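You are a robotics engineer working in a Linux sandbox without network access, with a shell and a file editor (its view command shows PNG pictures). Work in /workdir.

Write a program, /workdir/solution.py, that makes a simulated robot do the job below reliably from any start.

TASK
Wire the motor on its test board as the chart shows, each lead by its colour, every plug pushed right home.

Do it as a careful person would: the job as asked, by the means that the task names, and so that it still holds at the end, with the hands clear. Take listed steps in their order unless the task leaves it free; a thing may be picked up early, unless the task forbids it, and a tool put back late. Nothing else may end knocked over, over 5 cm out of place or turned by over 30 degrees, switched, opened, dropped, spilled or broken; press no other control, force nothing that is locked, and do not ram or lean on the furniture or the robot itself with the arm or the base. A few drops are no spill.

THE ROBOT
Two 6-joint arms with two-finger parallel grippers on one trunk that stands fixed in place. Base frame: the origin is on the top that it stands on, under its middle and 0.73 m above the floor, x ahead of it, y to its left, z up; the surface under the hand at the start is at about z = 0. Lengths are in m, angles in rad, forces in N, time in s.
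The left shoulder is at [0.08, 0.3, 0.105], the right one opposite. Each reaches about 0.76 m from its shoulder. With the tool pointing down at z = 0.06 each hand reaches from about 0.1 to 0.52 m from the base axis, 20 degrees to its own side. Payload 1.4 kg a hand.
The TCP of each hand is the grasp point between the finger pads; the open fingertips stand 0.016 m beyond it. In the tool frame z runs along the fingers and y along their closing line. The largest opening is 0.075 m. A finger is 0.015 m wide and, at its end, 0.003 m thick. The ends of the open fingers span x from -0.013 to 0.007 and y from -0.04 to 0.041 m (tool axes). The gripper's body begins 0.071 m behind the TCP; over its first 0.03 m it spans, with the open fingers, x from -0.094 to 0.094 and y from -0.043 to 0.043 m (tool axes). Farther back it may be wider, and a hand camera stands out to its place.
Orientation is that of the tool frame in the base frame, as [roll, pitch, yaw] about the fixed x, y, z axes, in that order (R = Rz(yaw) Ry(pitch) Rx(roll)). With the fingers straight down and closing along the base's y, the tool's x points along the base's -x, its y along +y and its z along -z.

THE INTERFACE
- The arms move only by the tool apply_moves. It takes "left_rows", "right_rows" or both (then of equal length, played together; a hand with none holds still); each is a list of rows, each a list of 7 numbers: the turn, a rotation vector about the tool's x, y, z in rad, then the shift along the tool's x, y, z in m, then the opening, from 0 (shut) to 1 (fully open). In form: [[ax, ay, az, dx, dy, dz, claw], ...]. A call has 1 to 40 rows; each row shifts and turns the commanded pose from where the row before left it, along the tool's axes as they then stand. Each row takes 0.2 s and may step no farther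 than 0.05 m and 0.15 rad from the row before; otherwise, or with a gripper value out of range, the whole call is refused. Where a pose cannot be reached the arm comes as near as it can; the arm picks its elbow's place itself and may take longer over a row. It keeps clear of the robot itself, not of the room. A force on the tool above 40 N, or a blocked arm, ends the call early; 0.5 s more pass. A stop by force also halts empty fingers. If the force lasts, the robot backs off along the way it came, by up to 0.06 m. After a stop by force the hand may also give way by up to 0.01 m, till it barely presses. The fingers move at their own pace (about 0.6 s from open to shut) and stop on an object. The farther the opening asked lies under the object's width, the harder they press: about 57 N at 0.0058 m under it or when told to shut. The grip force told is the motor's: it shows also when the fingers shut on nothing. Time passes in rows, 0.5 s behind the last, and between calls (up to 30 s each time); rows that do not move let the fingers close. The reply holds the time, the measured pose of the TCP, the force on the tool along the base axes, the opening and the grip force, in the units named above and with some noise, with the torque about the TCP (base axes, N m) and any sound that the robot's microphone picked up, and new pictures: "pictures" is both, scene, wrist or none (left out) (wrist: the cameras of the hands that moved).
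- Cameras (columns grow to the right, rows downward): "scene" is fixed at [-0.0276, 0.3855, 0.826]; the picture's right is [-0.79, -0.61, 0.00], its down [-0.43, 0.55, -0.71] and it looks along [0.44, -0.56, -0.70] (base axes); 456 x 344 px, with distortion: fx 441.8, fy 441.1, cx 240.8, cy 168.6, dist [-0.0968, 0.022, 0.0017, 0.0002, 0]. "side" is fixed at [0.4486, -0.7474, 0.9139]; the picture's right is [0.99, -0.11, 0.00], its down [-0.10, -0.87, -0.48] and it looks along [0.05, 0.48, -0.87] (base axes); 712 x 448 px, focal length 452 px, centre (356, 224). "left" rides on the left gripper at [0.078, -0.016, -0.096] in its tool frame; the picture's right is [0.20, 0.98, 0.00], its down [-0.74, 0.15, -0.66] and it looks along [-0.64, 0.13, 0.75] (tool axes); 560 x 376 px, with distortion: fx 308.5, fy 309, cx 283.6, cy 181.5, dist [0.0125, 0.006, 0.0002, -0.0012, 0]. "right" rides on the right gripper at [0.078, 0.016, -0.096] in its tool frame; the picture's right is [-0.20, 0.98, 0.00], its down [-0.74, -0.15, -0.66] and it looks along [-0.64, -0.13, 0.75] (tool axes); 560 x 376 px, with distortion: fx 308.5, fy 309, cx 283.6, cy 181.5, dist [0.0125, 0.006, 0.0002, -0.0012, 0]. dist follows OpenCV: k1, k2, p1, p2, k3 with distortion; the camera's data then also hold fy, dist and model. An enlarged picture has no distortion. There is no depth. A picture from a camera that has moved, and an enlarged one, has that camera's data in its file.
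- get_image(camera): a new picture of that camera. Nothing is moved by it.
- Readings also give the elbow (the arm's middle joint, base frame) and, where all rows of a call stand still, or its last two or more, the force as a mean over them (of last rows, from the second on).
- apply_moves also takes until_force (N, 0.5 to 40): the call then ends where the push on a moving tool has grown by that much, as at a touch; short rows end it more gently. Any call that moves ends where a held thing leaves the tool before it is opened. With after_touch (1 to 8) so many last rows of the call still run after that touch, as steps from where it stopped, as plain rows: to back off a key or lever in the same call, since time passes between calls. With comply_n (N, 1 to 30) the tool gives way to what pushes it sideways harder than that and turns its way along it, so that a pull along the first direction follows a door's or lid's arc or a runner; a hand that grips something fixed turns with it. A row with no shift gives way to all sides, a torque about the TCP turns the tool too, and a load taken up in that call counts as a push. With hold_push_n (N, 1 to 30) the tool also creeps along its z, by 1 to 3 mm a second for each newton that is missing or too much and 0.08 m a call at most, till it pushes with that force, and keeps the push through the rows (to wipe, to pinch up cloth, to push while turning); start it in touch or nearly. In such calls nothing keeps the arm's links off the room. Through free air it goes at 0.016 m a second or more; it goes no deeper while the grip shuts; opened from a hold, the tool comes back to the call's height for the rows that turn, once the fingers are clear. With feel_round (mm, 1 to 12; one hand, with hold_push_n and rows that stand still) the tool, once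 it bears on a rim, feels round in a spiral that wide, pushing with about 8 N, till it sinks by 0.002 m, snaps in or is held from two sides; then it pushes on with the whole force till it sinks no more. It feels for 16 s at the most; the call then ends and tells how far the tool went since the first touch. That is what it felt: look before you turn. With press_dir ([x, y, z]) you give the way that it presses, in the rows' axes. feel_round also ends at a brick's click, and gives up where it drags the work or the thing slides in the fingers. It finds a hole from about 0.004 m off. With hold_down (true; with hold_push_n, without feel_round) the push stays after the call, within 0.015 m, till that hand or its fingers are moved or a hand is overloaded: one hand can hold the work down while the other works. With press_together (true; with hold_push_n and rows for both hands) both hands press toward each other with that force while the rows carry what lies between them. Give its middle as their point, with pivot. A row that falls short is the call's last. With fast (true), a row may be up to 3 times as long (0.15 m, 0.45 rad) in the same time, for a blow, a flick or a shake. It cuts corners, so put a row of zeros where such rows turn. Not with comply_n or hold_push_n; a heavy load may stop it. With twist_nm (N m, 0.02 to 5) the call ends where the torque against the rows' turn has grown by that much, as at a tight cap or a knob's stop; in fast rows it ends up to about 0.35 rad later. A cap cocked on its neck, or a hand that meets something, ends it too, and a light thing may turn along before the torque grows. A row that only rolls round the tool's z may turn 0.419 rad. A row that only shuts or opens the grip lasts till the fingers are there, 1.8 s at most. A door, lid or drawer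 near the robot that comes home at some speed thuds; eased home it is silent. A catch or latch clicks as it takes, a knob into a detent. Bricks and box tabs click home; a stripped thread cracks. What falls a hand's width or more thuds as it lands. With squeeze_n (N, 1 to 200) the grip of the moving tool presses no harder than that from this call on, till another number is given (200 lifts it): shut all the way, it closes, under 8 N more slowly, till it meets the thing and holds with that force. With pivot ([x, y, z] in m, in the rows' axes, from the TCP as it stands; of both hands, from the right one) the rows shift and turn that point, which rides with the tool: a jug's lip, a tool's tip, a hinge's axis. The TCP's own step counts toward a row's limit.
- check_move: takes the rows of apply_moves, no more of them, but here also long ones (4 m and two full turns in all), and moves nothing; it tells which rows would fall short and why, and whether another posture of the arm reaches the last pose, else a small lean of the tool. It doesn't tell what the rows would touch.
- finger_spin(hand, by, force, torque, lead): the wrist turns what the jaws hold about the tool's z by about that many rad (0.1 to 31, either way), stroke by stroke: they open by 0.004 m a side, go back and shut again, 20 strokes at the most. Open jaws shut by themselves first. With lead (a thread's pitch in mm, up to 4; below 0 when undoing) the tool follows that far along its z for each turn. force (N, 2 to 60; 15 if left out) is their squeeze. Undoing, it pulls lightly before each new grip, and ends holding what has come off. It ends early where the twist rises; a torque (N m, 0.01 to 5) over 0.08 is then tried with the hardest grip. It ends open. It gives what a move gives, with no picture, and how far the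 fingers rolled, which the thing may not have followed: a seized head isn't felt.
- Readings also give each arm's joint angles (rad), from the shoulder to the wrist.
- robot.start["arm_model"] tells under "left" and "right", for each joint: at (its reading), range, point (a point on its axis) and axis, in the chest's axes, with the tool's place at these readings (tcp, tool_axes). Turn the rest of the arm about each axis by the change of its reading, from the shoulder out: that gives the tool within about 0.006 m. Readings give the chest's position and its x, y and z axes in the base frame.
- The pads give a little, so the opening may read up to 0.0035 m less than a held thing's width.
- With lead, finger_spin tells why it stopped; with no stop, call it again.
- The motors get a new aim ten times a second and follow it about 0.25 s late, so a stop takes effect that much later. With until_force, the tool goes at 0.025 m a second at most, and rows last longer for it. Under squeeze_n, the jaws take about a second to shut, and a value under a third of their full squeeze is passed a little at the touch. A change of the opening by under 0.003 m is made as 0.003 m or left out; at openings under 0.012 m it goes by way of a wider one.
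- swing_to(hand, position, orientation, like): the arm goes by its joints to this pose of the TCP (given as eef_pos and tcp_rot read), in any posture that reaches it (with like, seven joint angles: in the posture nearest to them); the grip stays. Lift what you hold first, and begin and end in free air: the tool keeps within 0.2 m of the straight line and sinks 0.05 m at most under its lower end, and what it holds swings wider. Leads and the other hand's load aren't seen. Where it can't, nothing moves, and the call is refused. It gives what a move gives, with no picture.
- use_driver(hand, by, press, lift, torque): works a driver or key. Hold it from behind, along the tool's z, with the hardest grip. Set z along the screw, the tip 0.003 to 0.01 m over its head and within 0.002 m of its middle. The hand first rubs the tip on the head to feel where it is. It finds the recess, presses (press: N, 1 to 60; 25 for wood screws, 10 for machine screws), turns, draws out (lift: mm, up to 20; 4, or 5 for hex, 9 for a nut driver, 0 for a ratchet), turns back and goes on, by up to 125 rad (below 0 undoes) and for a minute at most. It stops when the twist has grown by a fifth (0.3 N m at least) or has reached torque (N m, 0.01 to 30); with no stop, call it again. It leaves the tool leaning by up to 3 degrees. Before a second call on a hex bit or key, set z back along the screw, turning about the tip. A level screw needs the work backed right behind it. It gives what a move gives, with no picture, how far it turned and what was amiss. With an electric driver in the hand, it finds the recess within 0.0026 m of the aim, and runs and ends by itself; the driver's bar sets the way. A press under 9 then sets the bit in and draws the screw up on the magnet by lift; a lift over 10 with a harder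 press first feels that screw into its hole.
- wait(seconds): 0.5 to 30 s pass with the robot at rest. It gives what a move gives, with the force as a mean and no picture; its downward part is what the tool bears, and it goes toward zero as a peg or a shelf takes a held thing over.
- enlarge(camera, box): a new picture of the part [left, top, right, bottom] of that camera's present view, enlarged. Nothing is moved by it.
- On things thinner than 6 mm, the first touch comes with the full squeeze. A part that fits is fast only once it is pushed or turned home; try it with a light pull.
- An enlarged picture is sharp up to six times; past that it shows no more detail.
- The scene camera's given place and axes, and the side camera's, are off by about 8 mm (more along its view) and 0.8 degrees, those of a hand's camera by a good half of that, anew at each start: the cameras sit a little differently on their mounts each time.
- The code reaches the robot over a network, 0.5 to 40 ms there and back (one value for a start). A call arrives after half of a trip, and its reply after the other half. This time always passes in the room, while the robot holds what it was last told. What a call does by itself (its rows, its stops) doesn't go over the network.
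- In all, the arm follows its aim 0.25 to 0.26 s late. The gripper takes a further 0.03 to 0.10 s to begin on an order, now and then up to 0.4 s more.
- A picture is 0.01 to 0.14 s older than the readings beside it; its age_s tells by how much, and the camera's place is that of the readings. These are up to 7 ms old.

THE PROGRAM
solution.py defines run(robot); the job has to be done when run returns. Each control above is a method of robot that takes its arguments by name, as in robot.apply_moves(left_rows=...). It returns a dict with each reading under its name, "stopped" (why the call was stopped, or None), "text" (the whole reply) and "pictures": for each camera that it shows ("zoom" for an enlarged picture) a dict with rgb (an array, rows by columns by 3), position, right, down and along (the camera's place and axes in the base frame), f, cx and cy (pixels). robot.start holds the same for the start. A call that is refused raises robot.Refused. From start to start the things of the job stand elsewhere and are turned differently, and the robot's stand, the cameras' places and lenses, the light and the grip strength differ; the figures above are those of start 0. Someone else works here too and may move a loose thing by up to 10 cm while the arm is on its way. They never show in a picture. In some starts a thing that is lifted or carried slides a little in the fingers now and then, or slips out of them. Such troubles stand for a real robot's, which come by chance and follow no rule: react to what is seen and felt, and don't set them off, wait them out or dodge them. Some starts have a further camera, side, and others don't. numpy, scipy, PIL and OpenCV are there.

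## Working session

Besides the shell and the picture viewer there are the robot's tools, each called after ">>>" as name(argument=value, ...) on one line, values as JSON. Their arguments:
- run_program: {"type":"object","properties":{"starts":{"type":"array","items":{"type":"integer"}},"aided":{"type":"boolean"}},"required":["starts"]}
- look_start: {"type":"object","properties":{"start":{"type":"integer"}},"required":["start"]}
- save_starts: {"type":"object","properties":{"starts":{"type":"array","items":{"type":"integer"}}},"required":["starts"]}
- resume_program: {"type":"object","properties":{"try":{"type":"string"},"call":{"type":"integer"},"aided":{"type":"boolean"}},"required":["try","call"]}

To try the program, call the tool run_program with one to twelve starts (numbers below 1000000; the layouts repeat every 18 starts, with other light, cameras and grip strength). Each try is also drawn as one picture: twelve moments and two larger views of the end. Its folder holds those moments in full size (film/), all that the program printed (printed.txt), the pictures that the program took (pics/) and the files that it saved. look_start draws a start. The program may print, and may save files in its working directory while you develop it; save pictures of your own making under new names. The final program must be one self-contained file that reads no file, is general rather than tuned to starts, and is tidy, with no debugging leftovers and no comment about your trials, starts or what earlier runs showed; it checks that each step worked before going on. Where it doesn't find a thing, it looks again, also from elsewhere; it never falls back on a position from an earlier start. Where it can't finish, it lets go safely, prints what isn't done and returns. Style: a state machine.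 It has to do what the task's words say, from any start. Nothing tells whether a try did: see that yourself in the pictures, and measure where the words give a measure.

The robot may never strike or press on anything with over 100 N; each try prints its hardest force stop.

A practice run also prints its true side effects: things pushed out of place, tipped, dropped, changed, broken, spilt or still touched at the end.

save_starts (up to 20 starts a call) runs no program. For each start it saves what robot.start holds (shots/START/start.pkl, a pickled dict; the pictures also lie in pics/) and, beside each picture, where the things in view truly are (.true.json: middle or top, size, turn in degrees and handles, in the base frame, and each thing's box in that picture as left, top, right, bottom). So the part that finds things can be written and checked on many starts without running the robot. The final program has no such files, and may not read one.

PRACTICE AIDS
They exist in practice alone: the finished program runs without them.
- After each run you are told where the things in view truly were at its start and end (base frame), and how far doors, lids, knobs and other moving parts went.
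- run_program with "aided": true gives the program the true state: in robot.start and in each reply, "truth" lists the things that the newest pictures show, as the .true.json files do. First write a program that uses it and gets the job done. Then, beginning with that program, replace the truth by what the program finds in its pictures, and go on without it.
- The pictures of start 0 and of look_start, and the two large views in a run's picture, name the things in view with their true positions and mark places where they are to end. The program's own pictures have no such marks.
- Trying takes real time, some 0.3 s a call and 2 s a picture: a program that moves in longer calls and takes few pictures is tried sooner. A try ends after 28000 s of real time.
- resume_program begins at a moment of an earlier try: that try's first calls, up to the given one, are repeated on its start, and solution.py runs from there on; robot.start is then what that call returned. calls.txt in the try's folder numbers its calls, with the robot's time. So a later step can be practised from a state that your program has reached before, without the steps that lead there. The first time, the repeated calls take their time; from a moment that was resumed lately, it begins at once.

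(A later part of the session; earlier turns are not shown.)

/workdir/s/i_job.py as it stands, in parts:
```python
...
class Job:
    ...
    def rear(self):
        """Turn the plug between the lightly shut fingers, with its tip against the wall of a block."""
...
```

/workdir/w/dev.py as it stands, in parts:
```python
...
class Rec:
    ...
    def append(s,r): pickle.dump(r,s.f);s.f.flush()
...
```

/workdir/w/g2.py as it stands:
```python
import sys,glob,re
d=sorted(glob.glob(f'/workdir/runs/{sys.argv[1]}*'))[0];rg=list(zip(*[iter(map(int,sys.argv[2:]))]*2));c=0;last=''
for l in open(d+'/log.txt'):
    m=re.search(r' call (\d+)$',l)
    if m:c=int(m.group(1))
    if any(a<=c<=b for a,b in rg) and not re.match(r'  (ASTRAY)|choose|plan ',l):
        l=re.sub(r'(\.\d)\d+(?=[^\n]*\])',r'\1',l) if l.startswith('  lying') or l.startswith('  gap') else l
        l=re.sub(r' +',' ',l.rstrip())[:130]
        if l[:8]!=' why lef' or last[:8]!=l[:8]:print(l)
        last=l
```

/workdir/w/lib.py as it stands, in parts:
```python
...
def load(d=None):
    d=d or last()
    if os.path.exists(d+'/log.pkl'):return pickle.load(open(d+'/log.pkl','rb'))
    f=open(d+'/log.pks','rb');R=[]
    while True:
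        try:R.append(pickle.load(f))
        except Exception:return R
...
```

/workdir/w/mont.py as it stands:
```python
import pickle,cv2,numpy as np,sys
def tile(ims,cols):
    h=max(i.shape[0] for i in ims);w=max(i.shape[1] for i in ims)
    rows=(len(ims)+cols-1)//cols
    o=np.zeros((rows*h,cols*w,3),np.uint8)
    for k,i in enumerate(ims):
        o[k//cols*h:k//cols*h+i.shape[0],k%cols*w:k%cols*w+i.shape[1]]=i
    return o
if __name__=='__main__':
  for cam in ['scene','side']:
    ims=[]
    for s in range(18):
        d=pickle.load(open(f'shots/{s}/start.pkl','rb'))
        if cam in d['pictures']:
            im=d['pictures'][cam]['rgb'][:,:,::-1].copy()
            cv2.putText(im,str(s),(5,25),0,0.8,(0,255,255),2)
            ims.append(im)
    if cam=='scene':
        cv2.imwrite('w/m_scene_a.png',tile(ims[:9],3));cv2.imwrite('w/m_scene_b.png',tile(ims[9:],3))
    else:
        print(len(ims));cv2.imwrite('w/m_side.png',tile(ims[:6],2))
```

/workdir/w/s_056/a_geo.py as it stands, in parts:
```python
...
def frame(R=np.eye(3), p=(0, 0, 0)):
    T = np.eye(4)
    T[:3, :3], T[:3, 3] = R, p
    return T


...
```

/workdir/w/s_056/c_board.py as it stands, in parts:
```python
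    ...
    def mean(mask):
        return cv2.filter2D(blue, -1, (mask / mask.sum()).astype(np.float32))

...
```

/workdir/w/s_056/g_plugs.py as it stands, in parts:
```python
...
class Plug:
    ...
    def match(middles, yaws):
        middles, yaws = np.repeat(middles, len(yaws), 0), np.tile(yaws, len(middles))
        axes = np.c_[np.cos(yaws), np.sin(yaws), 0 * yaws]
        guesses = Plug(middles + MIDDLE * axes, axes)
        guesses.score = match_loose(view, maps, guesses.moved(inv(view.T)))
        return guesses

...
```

```bash
cd /workdir/w && cat > t91.py <<'E'
import glob,re,numpy as np
rows=[]
for d in sorted(glob.glob('/workdir/runs/04[2-9]_*')+glob.glob('/workdir/runs/05[0-6]_*')+glob.glob('/workdir/runs/06[1-9]_*')):
    try:L=open(d+'/log.txt').read().split('\n')
    except: continue
    held=None;pl=None;miss=0
    for l in L:
        m=re.match(r'(\w+) (\w*) (\w*) call (\d+)',l)
        if m: st,col,so,c=m.groups();continue
        num=[float(x) for x in re.findall(r'-?\d+\.?\d*',l)]
        if l.startswith('  held') or l.startswith('  joint'):held=num
        if l.startswith('  plugging'):pl=num
        if l.startswith('  MISS'):miss+=1
        if l.startswith('  press') and held and pl:
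            rows.append((d.split('/')[-1],so,int(c),held[3],held[0]-(held[2]-10)*np.tan(np.radians(held[3])),'*' in l,pl[-1],pl[0],miss));miss=0
A=np.array([r[3:] for r in rows],float)
for lo,hi in((-10,10),(10,20),(20,26),(26,30),(30,34),(34,38),(38,42),(42,60)):
    k=(A[:,0]>=lo)&(A[:,0]<hi);print(lo,hi,k.sum(),'jam',int((1-A[k,2]).sum()),'misses',int(A[k,5].sum()),'x',np.percentile(A[k,1],[10,50,90]).round(1) if k.any() else '', 'turn',np.abs(A[k,3]).mean().round())
for r in rows:
    if r[3]>39:print(r)
E
python3 t91.py; python3 - <<'E'
import pickle,numpy as np
R=pickle.load(open('/workdir/w/rear.pkl','rb'))
from collections import defaultdict
D=defaultdict(list)
for r in R:
    if not r['second']:D[(r['anch'],r['so'],tuple(r['site'][:2]),r['site'][3])].append(r)
for k in sorted(D):
    v=D[k];h=np.array([r['held'] for r in v if 'held' in r]).reshape(-1,6)
    if k[0] and len(v)>1:print(k,len(v),'slips',sum('tr' in r for r in v),'ang',h[:,3].round().astype(int).tolist(),'x',(h[:,0]-(h[:,2]-10)*np.tan(np.radians(h[:,3]))).round().astype(int).tolist())
E
```

```text
-10 10 25 jam 3 misses 3 x [-3.3 -2.7 -1.2] turn 52.0
10 20 20 jam 1 misses 1 x [-9.8 -7.5 -5.5] turn 29.0
20 26 29 jam 2 misses 2 x [-10.2  -7.6  -1.7] turn 34.0
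26 30 103 jam 8 misses 11 x [-9.4 -5.4 -0.5] turn 38.0
30 34 297 jam 30 misses 21 x [-10.2  -6.9  -3.3] turn 36.0
34 38 191 jam 17 misses 12 x [-11.   -8.1  -3.4] turn 32.0
38 42 69 jam 6 misses 7 x [-11.6  -8.2  -2.4] turn 38.0
42 60 27 jam 8 misses 9 x [-11.1  -5.4  -2.6] turn 37.0
('042_start1', 'N', 736, 39.401, np.float64(-9.30498975694486), True, -60.0, 1.24, 0)
('042_start1', 'E', 890, 39.565, np.float64(-11.616042784616525), True, 40.0, 1.55, 1)
('042_start1', 'Z1', 1570, 40.448, np.float64(-6.297935006154148), True, 30.0, 0.83, 0)
('042_start12', 'PE', 793, 41.227, np.float64(-5.208068769740109), True, 40.0, 1.32, 0)
('042_start5', 'PE', 729, 41.726, np.float64(-8.973058985546167), True, -30.0, 1.32, 0)
('043_start1', 'L', 300, 42.847, np.float64(-2.614387184202684), True, -50.0, 1.42, 0)
('043_start10', 'N', 539, 39.671, np.float64(-3.609482739319624), True, -60.0, 1.64, 0)
('043_start17', 'L', 311, 43.971, np.float64(-5.628355835088367), True, 40.0, 1.44, 0)
('043_start17', 'E', 755, 39.455, np.float64(-9.505049330868856), True, 40.0, 1.66, 0)
('044_start16', 'N', 814, 46.578, np.float64(-12.484144956946864), True, 40.0, 1.27, 0)
('044_start18', 'N', 547, 42.166, np.float64(-7.270253409433693), True, -20.0, 1.21, 0)
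('044_start18', 'Z2', 1406, 42.609, np.float64(-2.3458351859575117), False, -20.0, 0.68, 1)
('044_start18', 'Z2', 1462, 49.606, np.float64(-3.0406010994934327), False, -20.0, 0.68, 0)
('044_start18', 'Z2', 1797, 42.697, np.float64(-5.263257283118133), False, -20.0, 0.99, 1)
('044_start20', 'U1', 238, 39.067, np.float64(-9.659935120631946), True, 40.0, 1.31, 0)
('044_start20', 'L', 348, 41.961, np.float64(-8.689780021752924), True, 40.0, 1.33, 0)
('044_start24', 'E', 544, 42.395, np.float64(-4.866426431204101), False, -50.0, 1.68, 1)
('044_start24', 'E', 589, 42.816, np.float64(-4.679140762048991), False, -50.0, 1.68, 0)
('044_start24', 'E', 670, 47.193, np.float64(-5.372238261007052), True, -50.0, 1.68, 1)
('044_start28', 'L', 291, 41.632, np.float64(-5.838144741884925), True, 40.0, 1.37, 0)
('044_start28', 'PE', 1449, 39.166, np.float64(-8.598506733968101), False, -10.0, 1.7, 0)
('044_start28', 'PE', 1488, 39.166, np.float64(-8.598506733968101), True, -10.0, 1.7, 0)
('044_start32', 'N', 697, 45.935, np.float64(-2.805142554480952), True, -50.0, 1.77, 0)
('044_start32', 'C2', 1581, 39.34, np.float64(-11.227519860187556), True, 20.0, 1.35, 1)
('044_start32', 'Z2', 1742, 41.426, np.float64(0.4568154127866144), False, 40.0, 1.12, 1)
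('044_start32', 'Z2', 1962, 40.639, np.float64(-5.6405899764112455), True, 40.0, 1.32, 0)
('044_start35', 'L', 263, 46.918, np.float64(-11.01136667603512), True, 40.0, 1.3, 0)
('044_start35', 'Z1', 1856, 43.155, np.float64(-1.0293622282351826), True, 40.0, 1.44, 0)
('049_start21', 'L', 442, 41.828, np.float64(-3.8935005372356635), True, 0.0, 0.72, 0)
('049_start22', 'L', 278, 44.443, np.float64(-2.8829843832032473), True, 30.0, 1.49, 0)
('049_start22', 'N', 522, 43.034, np.float64(-5.103793302192852), True, -50.0, 1.59, 1)
('049_start23', 'N', 515, 44.123, np.float64(-2.623578246783552), True, -30.0, 1.38, 0)
('049_start25', 'L', 287, 42.007, np.float64(-5.383895355452513), True, -10.0, 1.23, 0)
('049_start25', 'N', 541, 39.934, np.float64(-9.714228410912078), True, -30.0, 1.0, 0)
('049_start26', 'L', 294, 40.8, np.float64(-7.359099983671673), True, 30.0, 1.39, 0)
('049_start26', 'PE', 817, 39.943, np.float64(-0.257280956374494), True, 60.0, 1.18, 0)
('049_start26', 'C1', 967, 44.959, np.float64(-7.104170203879907), False, 30.0, 1.8, 0)
('049_start26', 'C1', 1041, 42.018, np.float64(-7.36314617803664), False, 50.0, 1.94, 0)
('049_start26', 'C1', 1266, 39.165, np.float64(-4.03757894782645), True, 70.0, 1.72, 0)
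('049_start27', 'L', 273, 42.417, np.float64(-5.403393264646827), True, 30.0, 1.16, 2)
('049_start27', 'PE', 893, 43.066, np.float64(-14.734386389346554), True, -50.0, 1.11, 0)
('049_start31', 'PE', 1025, 39.83, np.float64(-6.302981112743467), True, 50.0, 1.7, 0)
('049_start34', 'L', 405, 40.158, np.float64(-5.213098787457074), True, 30.0, 1.12, 0)
('049_start34', 'N', 618, 40.359, np.float64(-7.809448353206836), True, 40.0, 1.48, 0)
('049_start34', 'PE', 941, 39.051, np.float64(-4.237974169819783), True, 60.0, 1.81, 0)
('049_start46', 'L', 308, 44.026, np.float64(-8.631938247823864), True, 40.0, 1.31, 0)
('049_start46', 'N', 678, 39.134, np.float64(-9.576730578257735), True, -60.0, 1.48, 0)
('049_start53', 'N', 581, 42.574, np.float64(-11.250465102668567), True, -60.0, 1.8, 0)
('053_start64', 'C1', 1186, 40.767, np.float64(-10.670085183852326), True, 30.0, 1.3, 0)
('053_start71', 'L', 262, 40.619, np.float64(-10.270403321482295), True, 30.0, 1.19, 0)
('053_start82', 'N', 517, 40.32, np.float64(-14.22266694507039), True, -60.0, 1.24, 0)
('054_start107', 'E', 2294, 40.152, np.float64(-11.813268889076856), True, 60.0, 1.78, 0)
('054_start19', 'U1', 226, 39.879, np.float64(-7.97441425027958), True, -50.0, 1.2, 0)
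('054_start44', 'L', 309, 41.226, np.float64(-3.3747142040811724), True, 30.0, 1.58, 0)
('054_start44', 'U2', 480, 40.69, np.float64(-11.324492902483241), True, -40.0, 2.07, 0)
('054_start83', 'L', 358, 43.382, np.float64(-10.304872893799551), True, -40.0, 1.6, 1)
('056_start101', 'L', 299, 40.764, np.float64(-13.878880336327432), True, -40.0, 1.38, 0)
('056_start101', 'Z2', 1535, 40.796, np.float64(0.807250469228741), True, 50.0, 1.23, 4)
('056_start125', 'L', 281, 39.131, np.float64(-3.205317864656873), True, 30.0, 1.3, 0)
('056_start143', 'L', 274, 39.574, np.float64(-4.553454611760483), True, 40.0, 1.54, 0)
('056_start33', 'L', 289, 39.419, np.float64(-7.302624671945612), True, 20.0, 1.08, 0)
('056_start33', 'N', 565, 40.572, np.float64(-5.3888253207845125), True, 30.0, 1.41, 0)
('056_start50', 'C1', 903, 39.084, np.float64(-9.889803133964937), True, 20.0, 1.48, 0)
('056_start56', 'L', 371, 39.899, np.float64(-8.880603033479488), True, 30.0, 1.07, 0)
('056_start60', 'C1', 270, 39.484, np.float64(-11.057941251176905), False, -40.0, 1.38, 0)
('056_start60', 'C1', 336, 48.743, np.float64(-10.831932767127196), True, 40.0, 1.7, 0)
('061_start136', 'C1', 1325, 40.778, np.float64(-9.098831539167971), True, 50.0, 1.41, 0)
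('061_start37', 'L', 300, 39.087, np.float64(-14.232252457699374), True, 30.0, 0.81, 0)
('061_start39', 'PE', 700, 40.399, np.float64(-3.794992904799127), True, -30.0, 1.73, 0)
('061_start51', 'L', 315, 42.436, np.float64(-8.685210330752923), False, 20.0, 1.2, 1)
('061_start51', 'L', 365, 42.393, np.float64(-4.666587773866098), True, -40.0, 1.43, 0)
(True, 'C1', (-0.158, -0.089), -13.0) 2 slips 0 ang [28, 39] x [-6, -10]
(True, 'C2', (-0.128, -0.107), 90.0) 2 slips 0 ang [41, 35] x [-10, -4]
(True, 'E', (-0.158, -0.089), -26.0) 2 slips 0 ang [33, 28] x [-1, 0]
(True, 'L', (0.156, -0.089), -167.0) 28 slips 2 ang [42, 29, 36, 38, 36, 31, 27, 40, 40, 40, 36, 38, 39, 37, 29, 36, 39, 41, 41, 41, 37, 34, 34, 32, 33, 37] x [-6, -3, -3, -2, -4, -4, -2, -2, -7, -8, -10, -1, -4, -3, -3, -7, -8, -10, -10, -7, -11, -5, -3, -3, -5, -3]
(True, 'N', (0.114, -0.107), 90.0) 24 slips 4 ang [31, 34, 32, 33, 44, 36, 35, 32, 38, 31, 40, 33, 42, 42, 37, 28, 29, 35, 34, 45] x [-12, -8, -6, -3, -10, -12, -5, -8, -9, -7, -5, -6, -9, -8, -9, -6, -5, -7, -3, -10]
(True, 'N', (0.114, -0.107), 103.0) 6 slips 0 ang [36, 31, 43, 33, 40, 35] x [-10, -9, -6, -12, -11, -7]
(True, 'N', (0.156, -0.089), -154.0) 5 slips 2 ang [28, 32, 35] x [-7, -9, -2]
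(True, 'PE', (0.126, -0.107), 90.0) 3 slips 3 ang [] x []
(True, 'PE', (0.138, -0.107), 90.0) 21 slips 2 ang [19, 21, 22, 26, 35, 25, 26, 20, 14, 18, 30, 26, 21, 23, 24, 29, 33, 33, 33] x [-10, -8, -8, -11, -10, -12, -11, -8, -9, -6, -8, -7, -10, -9, -11, -9, -7, -7, -8]
(True, 'PE', (0.138, -0.107), 103.0) 4 slips 0 ang [21, 27, 28, 34] x [11, -5, -8, 4]
(True, 'PE', (0.156, -0.012), 167.0) 2 slips 0 ang [31, 40] x [7, -3]
(True, 'U1', (-0.158, -0.089), -13.0) 2 slips 0 ang [29, 27] x [-8, 0]
(True, 'U2', (-0.158, -0.089), -13.0) 2 slips 0 ang [27, 30] x [-4, -6]
(True, 'Z1', (0.156, -0.089), -167.0) 22 slips 1 ang [30, 32, 34, 34, 27, 28, 30, 30, 30, 29, 28, 29, 29, 31, 29, 32, 27, 29, 31, 28, 33] x [-7, -5, -3, -7, -7, -7, -7, -7, -6, -6, -7, -2, -4, -5, -2, -8, -2, -11, -6, -4, -6]
(True, 'Z1', (0.156, -0.089), -154.0) 4 slips 0 ang [33, 32, 32, 30] x [-7, -8, -9, -5]
(True, 'Z2', (0.156, -0.089), -167.0) 15 slips 0 ang [31, 24, 17, 28, 32, 31, 31, 28, 16, 26, 29, 33, 31, 33, 26] x [-4, -5, -4, -5, -5, -5, -6, -3, -7, -6, -4, -5, -5, -8, -6]
(True, 'Z2', (0.156, -0.089), -154.0) 10 slips 0 ang [29, 28, 27, 23, 27, 25, 32, 27, 30, 32] x [-1, -3, 2, 0, -5, 1, -4, -5, 1, -5]
```

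```bash
cd /workdir/w && cat > t92.py <<'E'
import pickle,numpy as np,sys
R=pickle.load(open('rear.pkl','rb'))
def showr(r):
    C,A=pickle.load(open(f"/workdir/runs/{r['run']}/calls.pkl",'rb'))
    cs=[c for c in C if c[0]>r['call']]
    i=next(i for i,c in enumerate(cs) if c[2].get('squeeze_n')==1)
    h='left' if 'left_rows' in cs[i][2] else 'right'
    s=''
    for c in cs[i-1:i+9]:
        d=c[4];s+=f" {d[h+'_finger_gap']*1000:.1f}/{d[h+'_gripper_force']:.1f}"+('!' if d['stopped'] else '')
        if d['stopped'] or c[2].get('squeeze_n')==200:break
    print(r['run'],r['so'],r['call'],'2nd' if r['second'] else '   ',r['grip'][1:],r['wall'],s)
for r in R:
    if 'tr' in r and 'held thing' in r['tr']:showr(r)
print()
for r in [r for r in R if 'tr' not in r and r['anch'] and r['so'] in('N','PE')][:22]:showr(r)
E
python3 t92.py
```

```text
054_start100 L 281 2nd [-2.678, 1.03, 6.234, 80.0] [-2.8, 1.6]  10.5/50.5 11.5/5.7 0.0/24.4!
054_start107 N 435     [-1.329, 0.252, 10.41, 77.0] [-0.7, -0.3]  10.5/58.9 11.4/5.7 11.4/5.1 0.0/21.6!Traceback (most recent call last):
  File "/workdir/w/t92.py", line 14, in <module>
    if 'tr' in r and 'held thing' in r['tr']:showr(r)
                                             ~~~~~^^^
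  File "/workdir/w/t92.py", line 12, in showr
    print(r['run'],r['so'],r['call'],'2nd' if r['second'] else '   ',r['grip'][1:],r['wall'],s)
                                                                                   ~^^^^^^^^
KeyError: 'wall'
```

```bash
cd /workdir/w && sed -i "s/r\['wall'\]/r.get('wall')/; s/if 'tr' in r and 'held thing' in r\['tr'\]:/if 'wall' in r and 'held thing' in r.get('tr',''):/" t92.py && python3 t92.py
```

```text
054_start100 L 281 2nd [-2.678, 1.03, 6.234, 80.0] [-2.8, 1.6]  10.5/50.5 11.5/5.7 0.0/24.4!
054_start107 N 435     [-1.329, 0.252, 10.41, 77.0] [-0.7, -0.3]  10.5/58.9 11.4/5.7 11.4/5.1 0.0/21.6!
054_start42 C2 525 2nd [-0.092, -1.398, 5.665, 74.0] [-4.5, -1.3]  10.4/55.0 11.2/5.9 0.0/19.7!
054_start83 N 545 2nd [-3.529, 1.894, 4.433, 66.0] [-4.8, 1.7]  10.6/51.2 11.4/5.2 11.4/4.2 11.4/4.3 0.0/18.5!
056_start118 N 625     [-2.615, 1.349, 9.771, 86.0] [-1.4, -1.4]  10.7/51.4 11.6/6.0 11.6/3.2 0.0/10.9!
056_start143 N 451     [0.338, 1.455, 10.057, 82.0] [-1.1, -0.6]  10.5/59.8 11.2/5.5 11.5/5.8 11.5/4.0 11.2/3.5 0.0/30.7!
056_start43 N 479     [-2.595, 2.848, 3.427, 70.0] [-0.5, 2.7]  10.7/55.3 11.5/5.8 11.5/4.8 12.2/6.8 0.0/0.0!
056_start56 L 239     [-3.554, 0.329, 5.901, 81.0] [1.4, 6.2]  10.7/56.8 11.6/5.2 11.7/4.8 11.6/4.2 11.7/5.3 11.7/5.3 11.6/5.2 11.6/4.7 11.6/4.8 0.0/15.9!
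056_start56 PE 909     [-1.383, -2.574, 5.476, 80.0] [-0.9, -0.7]  10.5/56.2 11.4/6.0 11.4/4.5 11.4/4.7 11.4/4.8 11.4/5.1 11.4/5.4 0.0/19.2!
056_start56 PE 970     [-1.81, -5.115, 12.229, 84.0] [-0.6, -1.1]  10.7/55.6 11.4/5.2 11.4/4.6 11.4/4.3 11.6/3.9 11.6/4.9 0.0/16.2!
056_start56 PE 1016     [-6.261, 1.386, 5.296, 85.0] [-2.1, -0.5]  10.7/56.0 11.4/5.4 11.4/4.5 11.4/4.5 11.4/4.5 11.4/4.9 11.4/4.4 11.4/4.5 11.4/4.8 0.0/17.3!
061_start119 N 494 2nd [-2.304, 3.443, 4.253, 70.0] [-5.5, -0.8]  10.5/51.1 11.3/5.2 0.0/18.8!
061_start119 N 564 2nd [-2.455, -5.696, 4.486, 101.0] [-3.3, -0.1]  10.5/50.9 11.3/5.8 0.0/18.1!
061_start119 N 662 2nd [-5.499, 1.05, 6.084, 80.0] [-5.2, 0.8]  10.5/51.0 11.3/4.7 11.3/3.2 0.0/19.3!
061_start136 N 476     [-0.665, -1.174, 10.434, 76.0] [-1.3, 1.3]  10.5/51.2 11.3/5.1 11.3/4.5 11.7/4.3 0.0/15.9!
061_start136 PE 831     [-0.904, -2.332, 10.474, 81.0] [-1.2, 0.5]  10.5/50.9 11.3/5.2 11.3/4.3 11.3/4.2 11.3/3.4 0.0/18.2!
061_start136 PE 879     [-4.939, 1.276, 9.234, 90.0] [-1.7, 2.3]  10.5/50.7 11.7/5.1 11.7/4.6 11.3/3.3 11.3/3.5 0.0/13.9!
061_start37 Z1 1356     [-0.534, -0.457, 6.904, 88.0] [-1.8, 1.0]  10.5/55.5 11.3/5.2 11.7/4.3 11.7/4.6 11.7/4.1 11.7/4.8 11.7/4.2 0.0/15.3!
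061_start51 N 552 2nd [-2.86, 3.075, 3.565, 69.0] [-4.4, -1.2]  10.5/56.7 11.3/5.2 10.5/0.0!
061_start51 N 632 2nd [-7.05, 1.532, 10.01, 96.0] [-4.6, 0.6]  10.5/57.2 11.3/5.4 0.0/21.2!

054_start100 N 593     [-1.763, 1.535, 10.768, 81.0] [-0.4, 0.7]  10.5/50.5 11.5/5.2 11.5/3.2 11.5/3.6 11.5/3.7 10.5/51.3
054_start100 PE 887     [-1.445, -1.871, 8.661, 89.0] [-2.4, 1.2]  10.5/50.9 11.5/4.5 11.5/4.3 11.5/4.7 11.5/4.5 11.5/3.8 11.5/4.4 11.5/4.3 10.5/51.2
054_start107 PE 1011     [-2.305, -0.809, 9.977, 87.0] [-1.8, 0.8]  10.5/59.1 11.4/5.4 11.4/5.4 11.4/4.8 11.4/5.7 11.4/5.5 11.4/5.5 11.4/5.1 10.5/59.2
054_start107 N 2018     [-2.227, 0.993, 6.254, 88.0] [-2.0, 1.8]  10.5/59.0 11.4/5.7 11.4/4.6 11.4/4.6 11.4/5.4 11.4/4.7 11.4/5.1 11.4/4.5 10.5/58.4
054_start19 N 543     [-1.62, 2.523, 9.973, 85.0] [-1.5, 1.4]  10.5/54.7 11.4/5.9 11.4/4.3 11.4/4.5 11.4/4.5 11.4/3.9 11.4/4.3 10.5/55.2
054_start19 PE 822     [-2.271, -3.3, 8.977, 88.0] [-2.4, 0.9]  10.5/55.4 11.4/5.3 11.4/5.5 11.4/4.2 11.4/5.2 11.4/4.5 11.4/5.2 11.4/5.1 10.5/55.4
054_start30 N 444     [-1.288, 2.354, 9.963, 76.0] [-1.6, -2.3]  10.5/59.6 11.5/5.6 11.5/5.2 11.5/5.1 11.5/5.0 11.2/4.3 10.2/60.5
054_start30 PE 745     [0.29, -1.933, 0.994, 68.0] [6.0, 0.4]  10.2/59.9 11.2/4.9 11.2/5.2 11.2/5.2 11.2/5.3 11.2/5.8 10.5/59.9
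054_start38 N 541     [-2.036, 1.172, 8.676, 86.0] [-2.3, -2.3]  10.6/55.6 11.5/5.7 11.5/4.8 11.5/4.2 11.5/4.7 11.5/4.9 11.5/4.6 10.6/56.1
054_start38 PE 864     [-3.722, -1.094, 9.391, 87.0] [-2.6, -0.3]  10.6/56.5 11.5/6.0 11.5/4.4 11.5/4.8 11.5/4.8 11.5/4.3 11.5/4.4 11.5/4.1 10.6/55.8
054_start40 N 458     [-1.915, 2.08, 5.713, 70.0] [-2.5, -1.1]  10.7/51.2 11.5/5.1 11.5/4.2 11.5/4.6 11.5/4.2 11.5/4.4 10.7/51.3
054_start40 PE 720     [0.542, -2.734, 5.887, 89.0] [-2.9, 0.2]  10.7/51.2 11.5/4.9 11.5/4.3 11.5/4.7 11.5/4.3 11.5/4.6 11.5/3.9 10.7/50.7
054_start44 N 518     [-2.347, 3.325, 5.114, 82.0] [-0.5, -1.5]  10.4/54.6 11.4/5.8 11.4/4.1 11.4/5.2 11.7/4.9 11.4/5.7 11.4/4.3 11.4/4.3 10.4/55.1
054_start44 PE 852     [-0.087, -2.538, 9.203, 87.0] [-2.1, -1.0]  10.4/54.8 11.4/5.6 11.4/5.0 11.4/4.6 11.4/5.3 11.4/5.0 11.4/4.0 10.4/54.8
054_start83 N 516     [-3.529, 1.894, 4.433, 66.0] [1.8, 0.8]  10.6/51.1 11.4/5.0 11.4/5.3 11.4/3.9 10.6/51.3
054_start83 N 591     [-2.722, 2.545, 11.25, 87.0] [-4.0, 0.7]  10.6/51.2 11.4/4.9 11.7/4.1 11.4/2.9 11.2/2.3 11.4/3.0 10.3/50.8
054_start83 PE 863     [-1.854, -2.096, 4.6, 73.0] [1.5, -0.9]  10.6/50.4 11.4/5.4 11.4/4.9 11.4/4.4 11.4/4.1 11.4/4.4 11.4/5.0 11.4/4.3 10.1/51.2
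056_start101 N 466     [-3.586, 4.285, 4.896, 66.0] [-0.2, -2.6]  10.5/51.0 11.5/4.8 11.5/3.9 11.5/3.5 11.5/3.9 10.5/51.2
056_start101 PE 816     [-0.76, -2.136, 5.244, 74.0] [-0.9, 0.2]  10.5/51.1 11.5/4.7 11.5/3.7 11.5/3.8 11.5/3.9 11.5/3.6 11.5/3.8 11.5/3.4 11.5/4.0 11.5/4.3
056_start118 N 703     [-0.776, 0.134, 8.096, 89.0] [-3.1, -0.9]  10.4/50.6 11.3/4.9 11.6/3.9 11.3/3.8 11.6/4.7 11.6/4.4 10.7/50.5
056_start118 PE 983     [0.136, 1.708, 9.112, 88.0] [-1.9, 0.4]  10.7/50.7 11.3/5.1 11.3/4.6 11.6/4.6 11.6/4.8 11.6/4.8 11.6/5.3 11.6/4.2 10.7/51.1
056_start125 N 534     [-2.005, 1.822, 9.694, 85.0] [-1.5, 0.8]  10.5/59.1 11.4/5.4 11.4/5.0 11.4/4.5 11.4/4.8 11.4/5.2 11.4/4.4 10.5/58.8
```

```bash
cd /workdir && for d in runs/049_* runs/05[346]_* runs/061_*; do awk -v d=$d '/ call [0-9]+$/{ if ($1=="rear" && prev!="pick" && prev!="hoist" && prev!="rear") print d, prev, $0; if ($1=="lay" && prev!="rear") print d, prev, $0; prev=$1}' $d/log.txt; done; cat w/ed2.py
```

```text
runs/049_start25 hoist lay red C1 call 889
runs/049_start26 hover lay red C1 call 1130
runs/049_start46 relay lay green PE call 1792
runs/049_start46 relay lay green PE call 2046
runs/049_start53 enter lay green PE call 1112
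runs/049_start53 enter lay white Z2 call 1739
runs/049_start53 hover lay green Z2 call 2432
runs/053_start64 hover lay green PE call 903
runs/053_start82 hover lay green PE call 855
runs/053_start82 hover lay green PE call 1002
runs/053_start82 hover lay green PE call 1963
runs/053_start82 relay rear green PE call 2198
runs/054_start107 aim lay blue U2 call 1743
A='../s/e_arm.py';H='../s/h_plans.py';J='../s/i_job.py';G='../s/g_plugs.py'
def S(f,a,b):
    t=open(f).read();assert t.count(a)==1,(f,t.count(a),a[:70]);open(f,'w').write(t.replace(a,b))
def Bt(f,a,b,new):
    t=open(f).read();assert t.count(a)==1,(f,t.count(a),a[:70]);i=t.index(a);k=t.index(b,i+1);open(f,'w').write(t[:i]+new+t[k:])
```

```bash
cd /workdir/w && sed -i 's/\[:130\]/[:190]/' g2.py && python3 g2.py 061_start37 960 1260; echo; python3 g2.py 061_start161 350 540
```

```text
hover green E call 983
 plugging left 1.55 40
 held [12.292 0.161 37.823] [30.65 -0.536] 0.84
aim green E call 989
 board [0.838 0.886 0.839] [-0.045 -0.026 0.412] 8 8 6 6 8 10 10 10 10 10
 aimed 0.8 [-0.5 0.4 -3.7 0.2 -0.1 -0.2]
enter green E call 996
 entry [0.6 1.8 0.7] [0.1 1. 1.9] [0. 0.2 2.7] [2.1 0.8 5.9] N [ 2.5 0.3 10.9 -0.8 -1.1 -0.3]
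press green E call 1006
 press 9:12.8/11.6 11.5:14.4/15.2 14:15.7/15.7 16.5:17.5/17.2 18:19.4/22.0 20:19.8/23.1 23:20.3/27.1 26:20.5/30.4 [ 6.2 -3.8 20.5 -2.1 -2.3 -0. ]
 pull 3 [-0.3 0.8 12.3 -0.8 -0.6 -0.2] 0.0105
 pull 5 [-0.2 1.1 12.1 -0.8 -0.6 -0.1] 0.0105
 pull 7 [-0.6 1.1 11.8 -0.9 -0.5 -0.2] 0.0105
 pull 9 [-0.9 0.8 6.8 -0.8 -0.4 0.1] 0.0105
 pull 11 [-20.5 17.2 -17.3 3.6 4.8 -0.8] 0.0105
hover green E call 1041
 plugging left 2.02 60
 held [11.739 0.603 38.957] [32.025 -0.226] 0.85
aim green E call 1047
 board [-0.161 -0.213 1.068] [-0.086 0.071 -0.014] 6 8 8 8 7 8 10 10 8 0
 aimed 0.5 [-0.5 -0. -2.9 -0.3 0. -0. ]
enter green E call 1052
 entry [-0.6 -0.4 2.5] [ 0.8 -1. 6. ] N [ 1.3 -1.9 11.3 -0.8 -0.3 -0.5]
press green E call 1058
 press 9:11.3/10.2 11.5:11.8/14.5 14:12.5/16.3 16.5:14.1/19.0 18:15.5/20.8 20:16.0/20.8 23:17.6/23.6 26:18.4/30.0 [ 4.1 -3.8 18.4 -1.1 -1. -0.2]
 pull 3 [-1.8 -0.6 12. -0.1 0.6 -0.3] 0.0105
 pull 5 [-1.7 -0.4 11.9 -0.1 0.6 -0.3] 0.0105
 pull 7 [-2.1 -0.3 10. 0. 0.7 -0.1] 0.0105
 pull 9 [-2.6 -0.7 6.2 0.4 1.1 0.2] 0.0105
 pull 11 [-22. 9.6 -15.1 3.2 6.6 -0.4] 0.0105
hover green E call 1093
 plugging left 2.09 30
 held [12.042 0.579 38.396] [31.551 -0.223] 0.85
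aim green E call 1099
 board [ 0.174 -0.06 0.711] [-0.112 0.072 0.242] 8 8 4 4 8 10 10 10 10 10
 aimed 0.7 [ 0.4 -0.4 -2.8 -0.5 -0.1 0.1]
enter green E call 1102
 entry [ 0.5 -0.3 -1.2] [ 0.7 -0.4 0.6] [1.2 0.2 0.8] [ 0.6 0.1 -1.4] [ 1.4 -0.4 0.1] N [ 1.4 -0.4 0.1 0.2 0.2 -0.1]
 board [0.804 0.456 1.075] [-0.14 0.058 0.398] 8 8 0 4 8 6 10 10 10 10
 held [14.288 0.543 38.227] [32.577 0.185] 1.02
 MISS [ 0.734 -1.389 -1.41 ] [ 0.069 -1.209 -0.038]
aim green E call 1122
 board [0.47 0.627 0.779] [-0.045 0.072 0.35 ] 8 8 2 4 8 10 10 10 10 10
 aimed 0.8 [-0.3 -0.5 -2.2 -0.7 -0. -0. ]
enter green E call 1127
 entry [-0.3 0.2 2.8] [1. 0. 5.4] N [ 1.5 -0.4 11.7 -0.7 -1.2 0.2]
press green E call 1133
 press 9:13.0/11.0 11.5:14.9/12.2 14:17.7/15.6 16.5:18.3/17.6 18:19.5/21.5* 20:21.3/23.2* [ 5.4 -3.7 21.3 -2.1 -2.3 0.4]
release green E call 1147
 board [ 0.25 -0.188 0.889] [-0.072 0.074 0.097] 8 8 4 4 8 5 10 10 10 10
 out E 2.1 0.76
reseat green E call 1155
 hold ('E',) left 29 1.64
 board [-0.215 -0.241 0.797] [-0.072 0.07 -0.132] 0 4 8 6 6 4 10 4 0 0
 out E 2.5 0.6
 regripped 0.0105 [ 0.5 0.2 0.2 0.3 0.2 -0.1]
press green E call 1165
 press 9:15.5/13.3 11.5:15.7/15.7 14:16.1/17.7 16.5:17.5/20.0 18:18.6/21.5 20:19.6/21.7 23:21.8/23.9 26:22.5/27.3 [ 4.4 -1.2 22.5 -0.2 -0.6 0.1]
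release green E call 1184
 board [-0.638 0.368 0.718] [ 0.041 0.25 -0.068] 2 6 8 4 7 4 10 0 0 0
 out E 1.2 0.7
seek red C1 call 1192
 plan left [0.238 0.041 0.006] 116 1.64 1 [ 0. 0. -5.] 15
approach red C1 call 1195
 lying True [-2.4 -3.7 0. ] -1 1.7 fit [ 1.5 0.7 -0.9] [0.7 0.0] 0.76
pick red C1 call 1199
 lying True [-1.6 -0.0 0.9] -1 1.8 fit [ 1.5 0.6 -1.2] [ 0.7 -0.2] 0.69
 gap 0.0 [2.8 1.9 0.3] 0.021 -6.8
 grip 0.0105 [ 0.263 -0.402 9.707] 85
rear red C1 call 1216
 hold ('C1',) left 29 0.87
 site [ 0.156 -0.089 0.028] -154 [66. 19.234]
 wall [ 1. -0.4]
 arc 3.3:52+19/26 2.3:39+19/29 1.5:29+17/32 1.5:18+17/31 1.5:13+17/32
 held [18.282 0.18 46.902] [32.978 -0.371] 1.01
hoist red C1 call 1243
 spot [ 0.32 -0.18 0. ]

hover blue U2 call 370
 plugging left 1.15 50
 held [11.27 -0.174 46.221] [30.385 -0.382] 0.97
 joint [11.409 -0.242 45.712] [29.771 -0.351] 1.0
aim blue U2 call 376
 board [-0.944 -1. -0.045] [ 0.013 0.137 -0.134] 8 10 10 6 10 10 10 5 0 0
 aimed 0.7 [-0.6 -0.1 -2.1 -0.5 0.2 -0.3]
enter blue U2 call 385
 entry [-1.1 -1. 3.6] [-0.3 -2.6 5.5] N [ 0.2 -4. 10.7 -1.7 0.1 0.4]
press blue U2 call 391
 why left hand would fall short: row 1 (row 1: the arm would meet the robot's body; short by 0.004 m and 0.017 rad; another posture of the arm reaches the last pose)
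 press 9:10.5/9.5 11.5:11.5/12.6 14:11.8/15.0 16.5:12.3/19.5 18:12.3/20.8 20:13.0/21.9 23:13.9/22.2 26:13.7/23.1 [-0.4 -9.1 13.7 -3.6 1.5 0.5]
 pull 3 [-1.2 1.2 11.7 -0.7 1.9 0.7] 0.0105
 pull 5 [-0.8 1.7 11.7 -0.4 1.9 0.6] 0.0105
 pull 7 [-0.9 1.7 11.6 -0.4 1.8 0.6] 0.0105
 pull 9 [-1.6 2. 7.2 -0. 2. 0.5] 0.0105
 pull 11 [-22. 12.3 -13.5 3. 7.8 -0.2] 0.0105
hover blue U2 call 430
 plugging left 1.44 -50
 held [12.796 -0.182 44.821] [31.958 -0.251] 1.11
aim blue U2 call 436
 board [-1.199 0.096 -0.293] [-0.255 0.49 -0.021] 0 0 0 8 10 8 10 0 0 0
 aimed 0.6 [-0.3 0.1 -3.3 -0.7 -0. -0.1]
enter blue U2 call 445
 entry [-0.5 0.9 3.3] [-0.4 -0.8 6.5] N [ 0.1 -1.6 12.2 -0.4 -0.5 0.4]
press blue U2 call 451
 why left hand would fall short: row 1 (row 1: the arm would meet the robot's body; short by 0.003 m and 0.017 rad; another posture of the arm reaches the last pose)
 press 9:12.7/9.2 11.5:13.3/11.6 14:14.3/16.3 16.5:15.0/18.0 18:15.6/19.3 20:15.6/18.4 23:15.3/16.6 26:15.5/18.6 [ 0.7 -2.5 15.5 -0.6 -0.8 0.4]
 pull 3 [ 0.1 1.5 12. 0.7 -0.2 0.4] 0.0105
 pull 5 [ 0.3 1.8 10.3 1. -0.1 0.3] 0.0105
 pull 7 [0.8 2.6 7.5 1.2 0.2 0.5] 0.0105
 pull 9 [-10.9 17.2 -9.6 5.2 3.6 0.9] 0.0105
hover blue U2 call 492
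 plugging left 1.68 60
 held [13.161 -0.067 44.945] [33.362 -0.198] 0.97
aim blue U2 call 498
 board [-0.407 -1.867 0.105] [-0.074 0.196 -0.201] 4 10 10 8 10 7 10 0 0 0
 aimed 0.7 [ 0. 0.6 -3. -0.6 0.1 0.2]
enter blue U2 call 503
 entry [-0. -1.6 2.1] [-0.6 -0.2 3.5] [ 0.7 -3.2 5.1] N [ 0.4 -4.6 10. -1.4 0.4 -1. ]
press blue U2 call 511
 why left hand would fall short: row 7 (row 7: the arm would meet the robot's body; short by 0.003 m and 0.017 rad; another posture of the arm reaches the last pose)
 press 9:9.9/10.9 11.5:10.8/14.1 14:11.0/16.4 16.5:11.4/20.7 18:12.0/21.8 20:13.1/21.9 23:14.2/25.9 26:20.2/23.4* [ 0.7 -9.7 20.2 -2.6 0.6 -0.9]
release blue U2 call 531
 board [-1.104 -1.584 0.091] [-0.062 0.258 -0.29 ] 4 10 10 5 8 2 8 0 0 0
 out U2 -0.0 0.7
seek blue N call 537
 plan left [-0.224 -0.006 0.006] 176 1.99 1 [0. 0. 0.] 4
approach blue N call 540
 lying True [ 1.7 -0.8 0. ] -1 2.0 fit [-0.5 3.6 9.6] [ -1.8 -29.0 ] 0.66
```

```bash
cd /workdir/w && cat lib.py; grep -h -B1 -A0 "hold" ../runs/061_start161/log.txt | grep hold; cat > t93.py <<'E'
exec(open('/workdir/w/lib.py').read())
import re
class FA(Arm):
    def __init__(s,hand):
        s.base=np.array([.06,.3 if hand=='left' else -.3,0]);s.load=np.zeros((0,4));s.mount=frame(p=(.078,-.016 if hand=='left' else .016,-.096))
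good=[];bad=[]
for d in sorted(glob.glob('/workdir/runs/05[346]_*')+glob.glob('/workdir/runs/06[1-9]_*')):
    C,A=pickle.load(open(d+'/calls.pkl','rb'))
    L=open(d+'/log.txt').read().split('\n');st=''
    for i,l in enumerate(L):
        m=re.match(r'(\w+) (\w*) (\w*) call (\d+)',l)
        if m:st=l
        if 'meet the robot' in l:print(d[-12:],st,l[30:110])
E
python3 t93.py | awk '{k=$1" "$2" "$4" "$6; if(k!=p)print; p=k}'
```

```text
import glob,pickle,json,sys,os,time
sys.path.insert(0,'/workdir/w')
for f in sorted(glob.glob('/workdir/s/*.py')):exec(compile(open(f).read(),f,'exec'))
from mont import tile
np.set_printoptions(precision=4,suppress=True,linewidth=170)
def truth(s,name):
    out=[]
    for f in glob.glob(f'/workdir/shots/{s}/pics/*.true.json'):
        for t in json.load(open(f))['things']:
            if t['name']==name and all(t['centre']!=o['centre'] for o in out):out.append(t)
    return out
def bgr(v): return np.ascontiguousarray(np.clip(np.nan_to_num(v.rgb if hasattr(v,'rgb') else v),0,255)[...,::-1].astype('u1'))
def dots(im,uv,c,r=1):
    for u in np.reshape(uv,(-1,2)):
        if np.abs(u).max()<3000:cv2.circle(im,tuple((u*16).astype(int)),r*16,c,-1,cv2.LINE_AA,4)
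def show(ims,cols,s=1,name='/workdir/w/a.png'):
    cv2.imwrite(name,tile([cv2.resize(i,None,fx=s,fy=s,interpolation=cv2.INTER_AREA if s<1 else cv2.INTER_CUBIC) for i in ims],cols))
def fat(d):
    v=View.__new__(View);v.__dict__.update(d);v.whole=d['whole'].astype('f4');v.rgb=np.where(d['mask'][...,None],np.float32(np.nan),v.whole);return v
def last(): return sorted(glob.glob('/workdir/runs/*'))[-1]
def load(d=None):
    d=d or last()
    if os.path.exists(d+'/log.pkl'):return pickle.load(open(d+'/log.pkl','rb'))
    f=open(d+'/log.pks','rb');R=[]
    while True:
        try:R.append(pickle.load(f))
        except Exception:return R
def label(im,t): cv2.putText(im,str(t),(4,18),0,.6,(0,255,255),2);return im
  hold ('U1',) left 29 0.98
  hold ('L',) left 29 0.96
  hold ('L',) left 29 0.96
  hold ('U2',) left 29 1.15
  hold ('N',) left 29 1.14
  hold ('E',) left 29 1.26
  hold ('E',) left 29 1.26
  hold ('PE',) left 5 2.47
  hold ('PE',) left 5 2.47
  hold ('E', 'PE') left 5 3.14
  hold ('Z2', 'E') left 29 2.12
  hold ('C1',) left 29 0.92
  hold ('Z1',) left 29 1.07
  hold ('C2',) left 29 0.8
  hold ('Z2',) left 29 1.32
/053_start47 press blue N call 537 rt: row 1 (row 1: the arm would meet the robot's body; short by 0.003 m and 0.01
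/053_start71 press blue U2 call 383 rt: row 1 (row 1: the arm would meet the robot's body; short by 0.013 m and 0.05
/053_start71 press blue U2 call 441 rt: row 1 (row 1: the arm would meet the robot's body; short by 0.004 m and 0.01
/053_start82 pick green PE call 1031 rt: row 3, 4, 5 (row 3: the arm would meet the robot's body; short by 0.004 m an
/053_start82 pick white Z2 call 1521 rt: row 6 (row 6: the arm would meet the robot's body; short by 0.003 m and 0.0 
/053_start82 pick green PE call 1990 rt: row 1 (row 1: the arm would meet the robot's body; short by 0.006 m and 0.01
/053_start82 rear green PE call 2042 rt: row 4, 5, 6 (row 4: the arm would meet the robot's body; short by 0.016 m an
/053_start82 rear green PE call 2157 rt: row 21, 22, 23, 24, 25 (row 21: the arm would meet the robot's body; short b
/053_start82 pick green PE call 2373 rt: row 3, 4, 5 (row 3: the arm would meet the robot's body; short by 0.004 m an
/053_start82 pick green PE call 2395 rt: row 3, 4 (row 3: the arm would meet the robot's body; short by 0.011 m and 0
054_start100 pick red Z1 call 1226 rt: row 5 (row 5: the arm would meet the robot's body; short by 0.005 m and 0.0 
054_start107 pick blue N call 501 rt: row 1 (row 1: the arm would meet the robot's body; short by 0.007 m and 0.01
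054_start107 pick blue N call 530 rt: row 1 (row 1: the arm would meet the robot's body; short by 0.007 m and 0.01
054_start107 press blue U2 call 623 rt: row 1 (row 1: the arm would meet the robot's body; short by 0.005 m and 0.01
054_start107 press blue U2 call 1698 rt: row 1 (row 1: the arm would meet the robot's body; short by 0.009 m and 0.03
054_start107 rear blue N call 1966 rt: row 3, 4, 5, 6, 7, 8 (row 3: the arm would meet the robot's body; short by 0
054_start107 lay blue N call 1972 rt: row 2, 3, 4, 5, 6 (row 2: the arm would meet the robot's body; short by 0.01
054_start107 pick green E call 2166 rt: row 2, 3 (row 2: the arm would meet the robot's body; short by 0.006 m and 0
/054_start40 pick white Z2 call 1293 rt: row 4, 5, 6, 7 (row 4: the arm would meet the robot's body; short by 0.008 m
/054_start42 pick blue N call 935 ort: row 2, 3, 4 (row 2: the arm would meet the robot's body; short by 0.011 m a
056_start101 press blue N call 526 rt: row 1 (row 1: the arm would meet the robot's body; short by 0.005 m and 0.01
056_start143 pick blue N call 517 rt: row 1 (row 1: the arm would meet the robot's body; short by 0.004 m and 0.0 
/056_start50 pick white Z2 call 1186 rt: row 6 (row 6: the arm would meet the robot's body; short by 0.005 m and 0.0 
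061_start161 press blue U2 call 391 rt: row 1 (row 1: the arm would meet the robot's body; short by 0.004 m and 0.01
061_start161 press blue U2 call 451 rt: row 1 (row 1: the arm would meet the robot's body; short by 0.003 m and 0.01
061_start161 press blue U2 call 511 rt: row 7 (row 7: the arm would meet the robot's body; short by 0.003 m and 0.01
/061_start49 press white Z2 call 1455 rt: row 1 (row 1: the arm would meet the robot's body; short by 0.009 m and 0.03
/061_start51 press brown L call 315 rt: row 4, 8 (row 4: the arm would meet the robot's body; short by 0.011 m and 0
```

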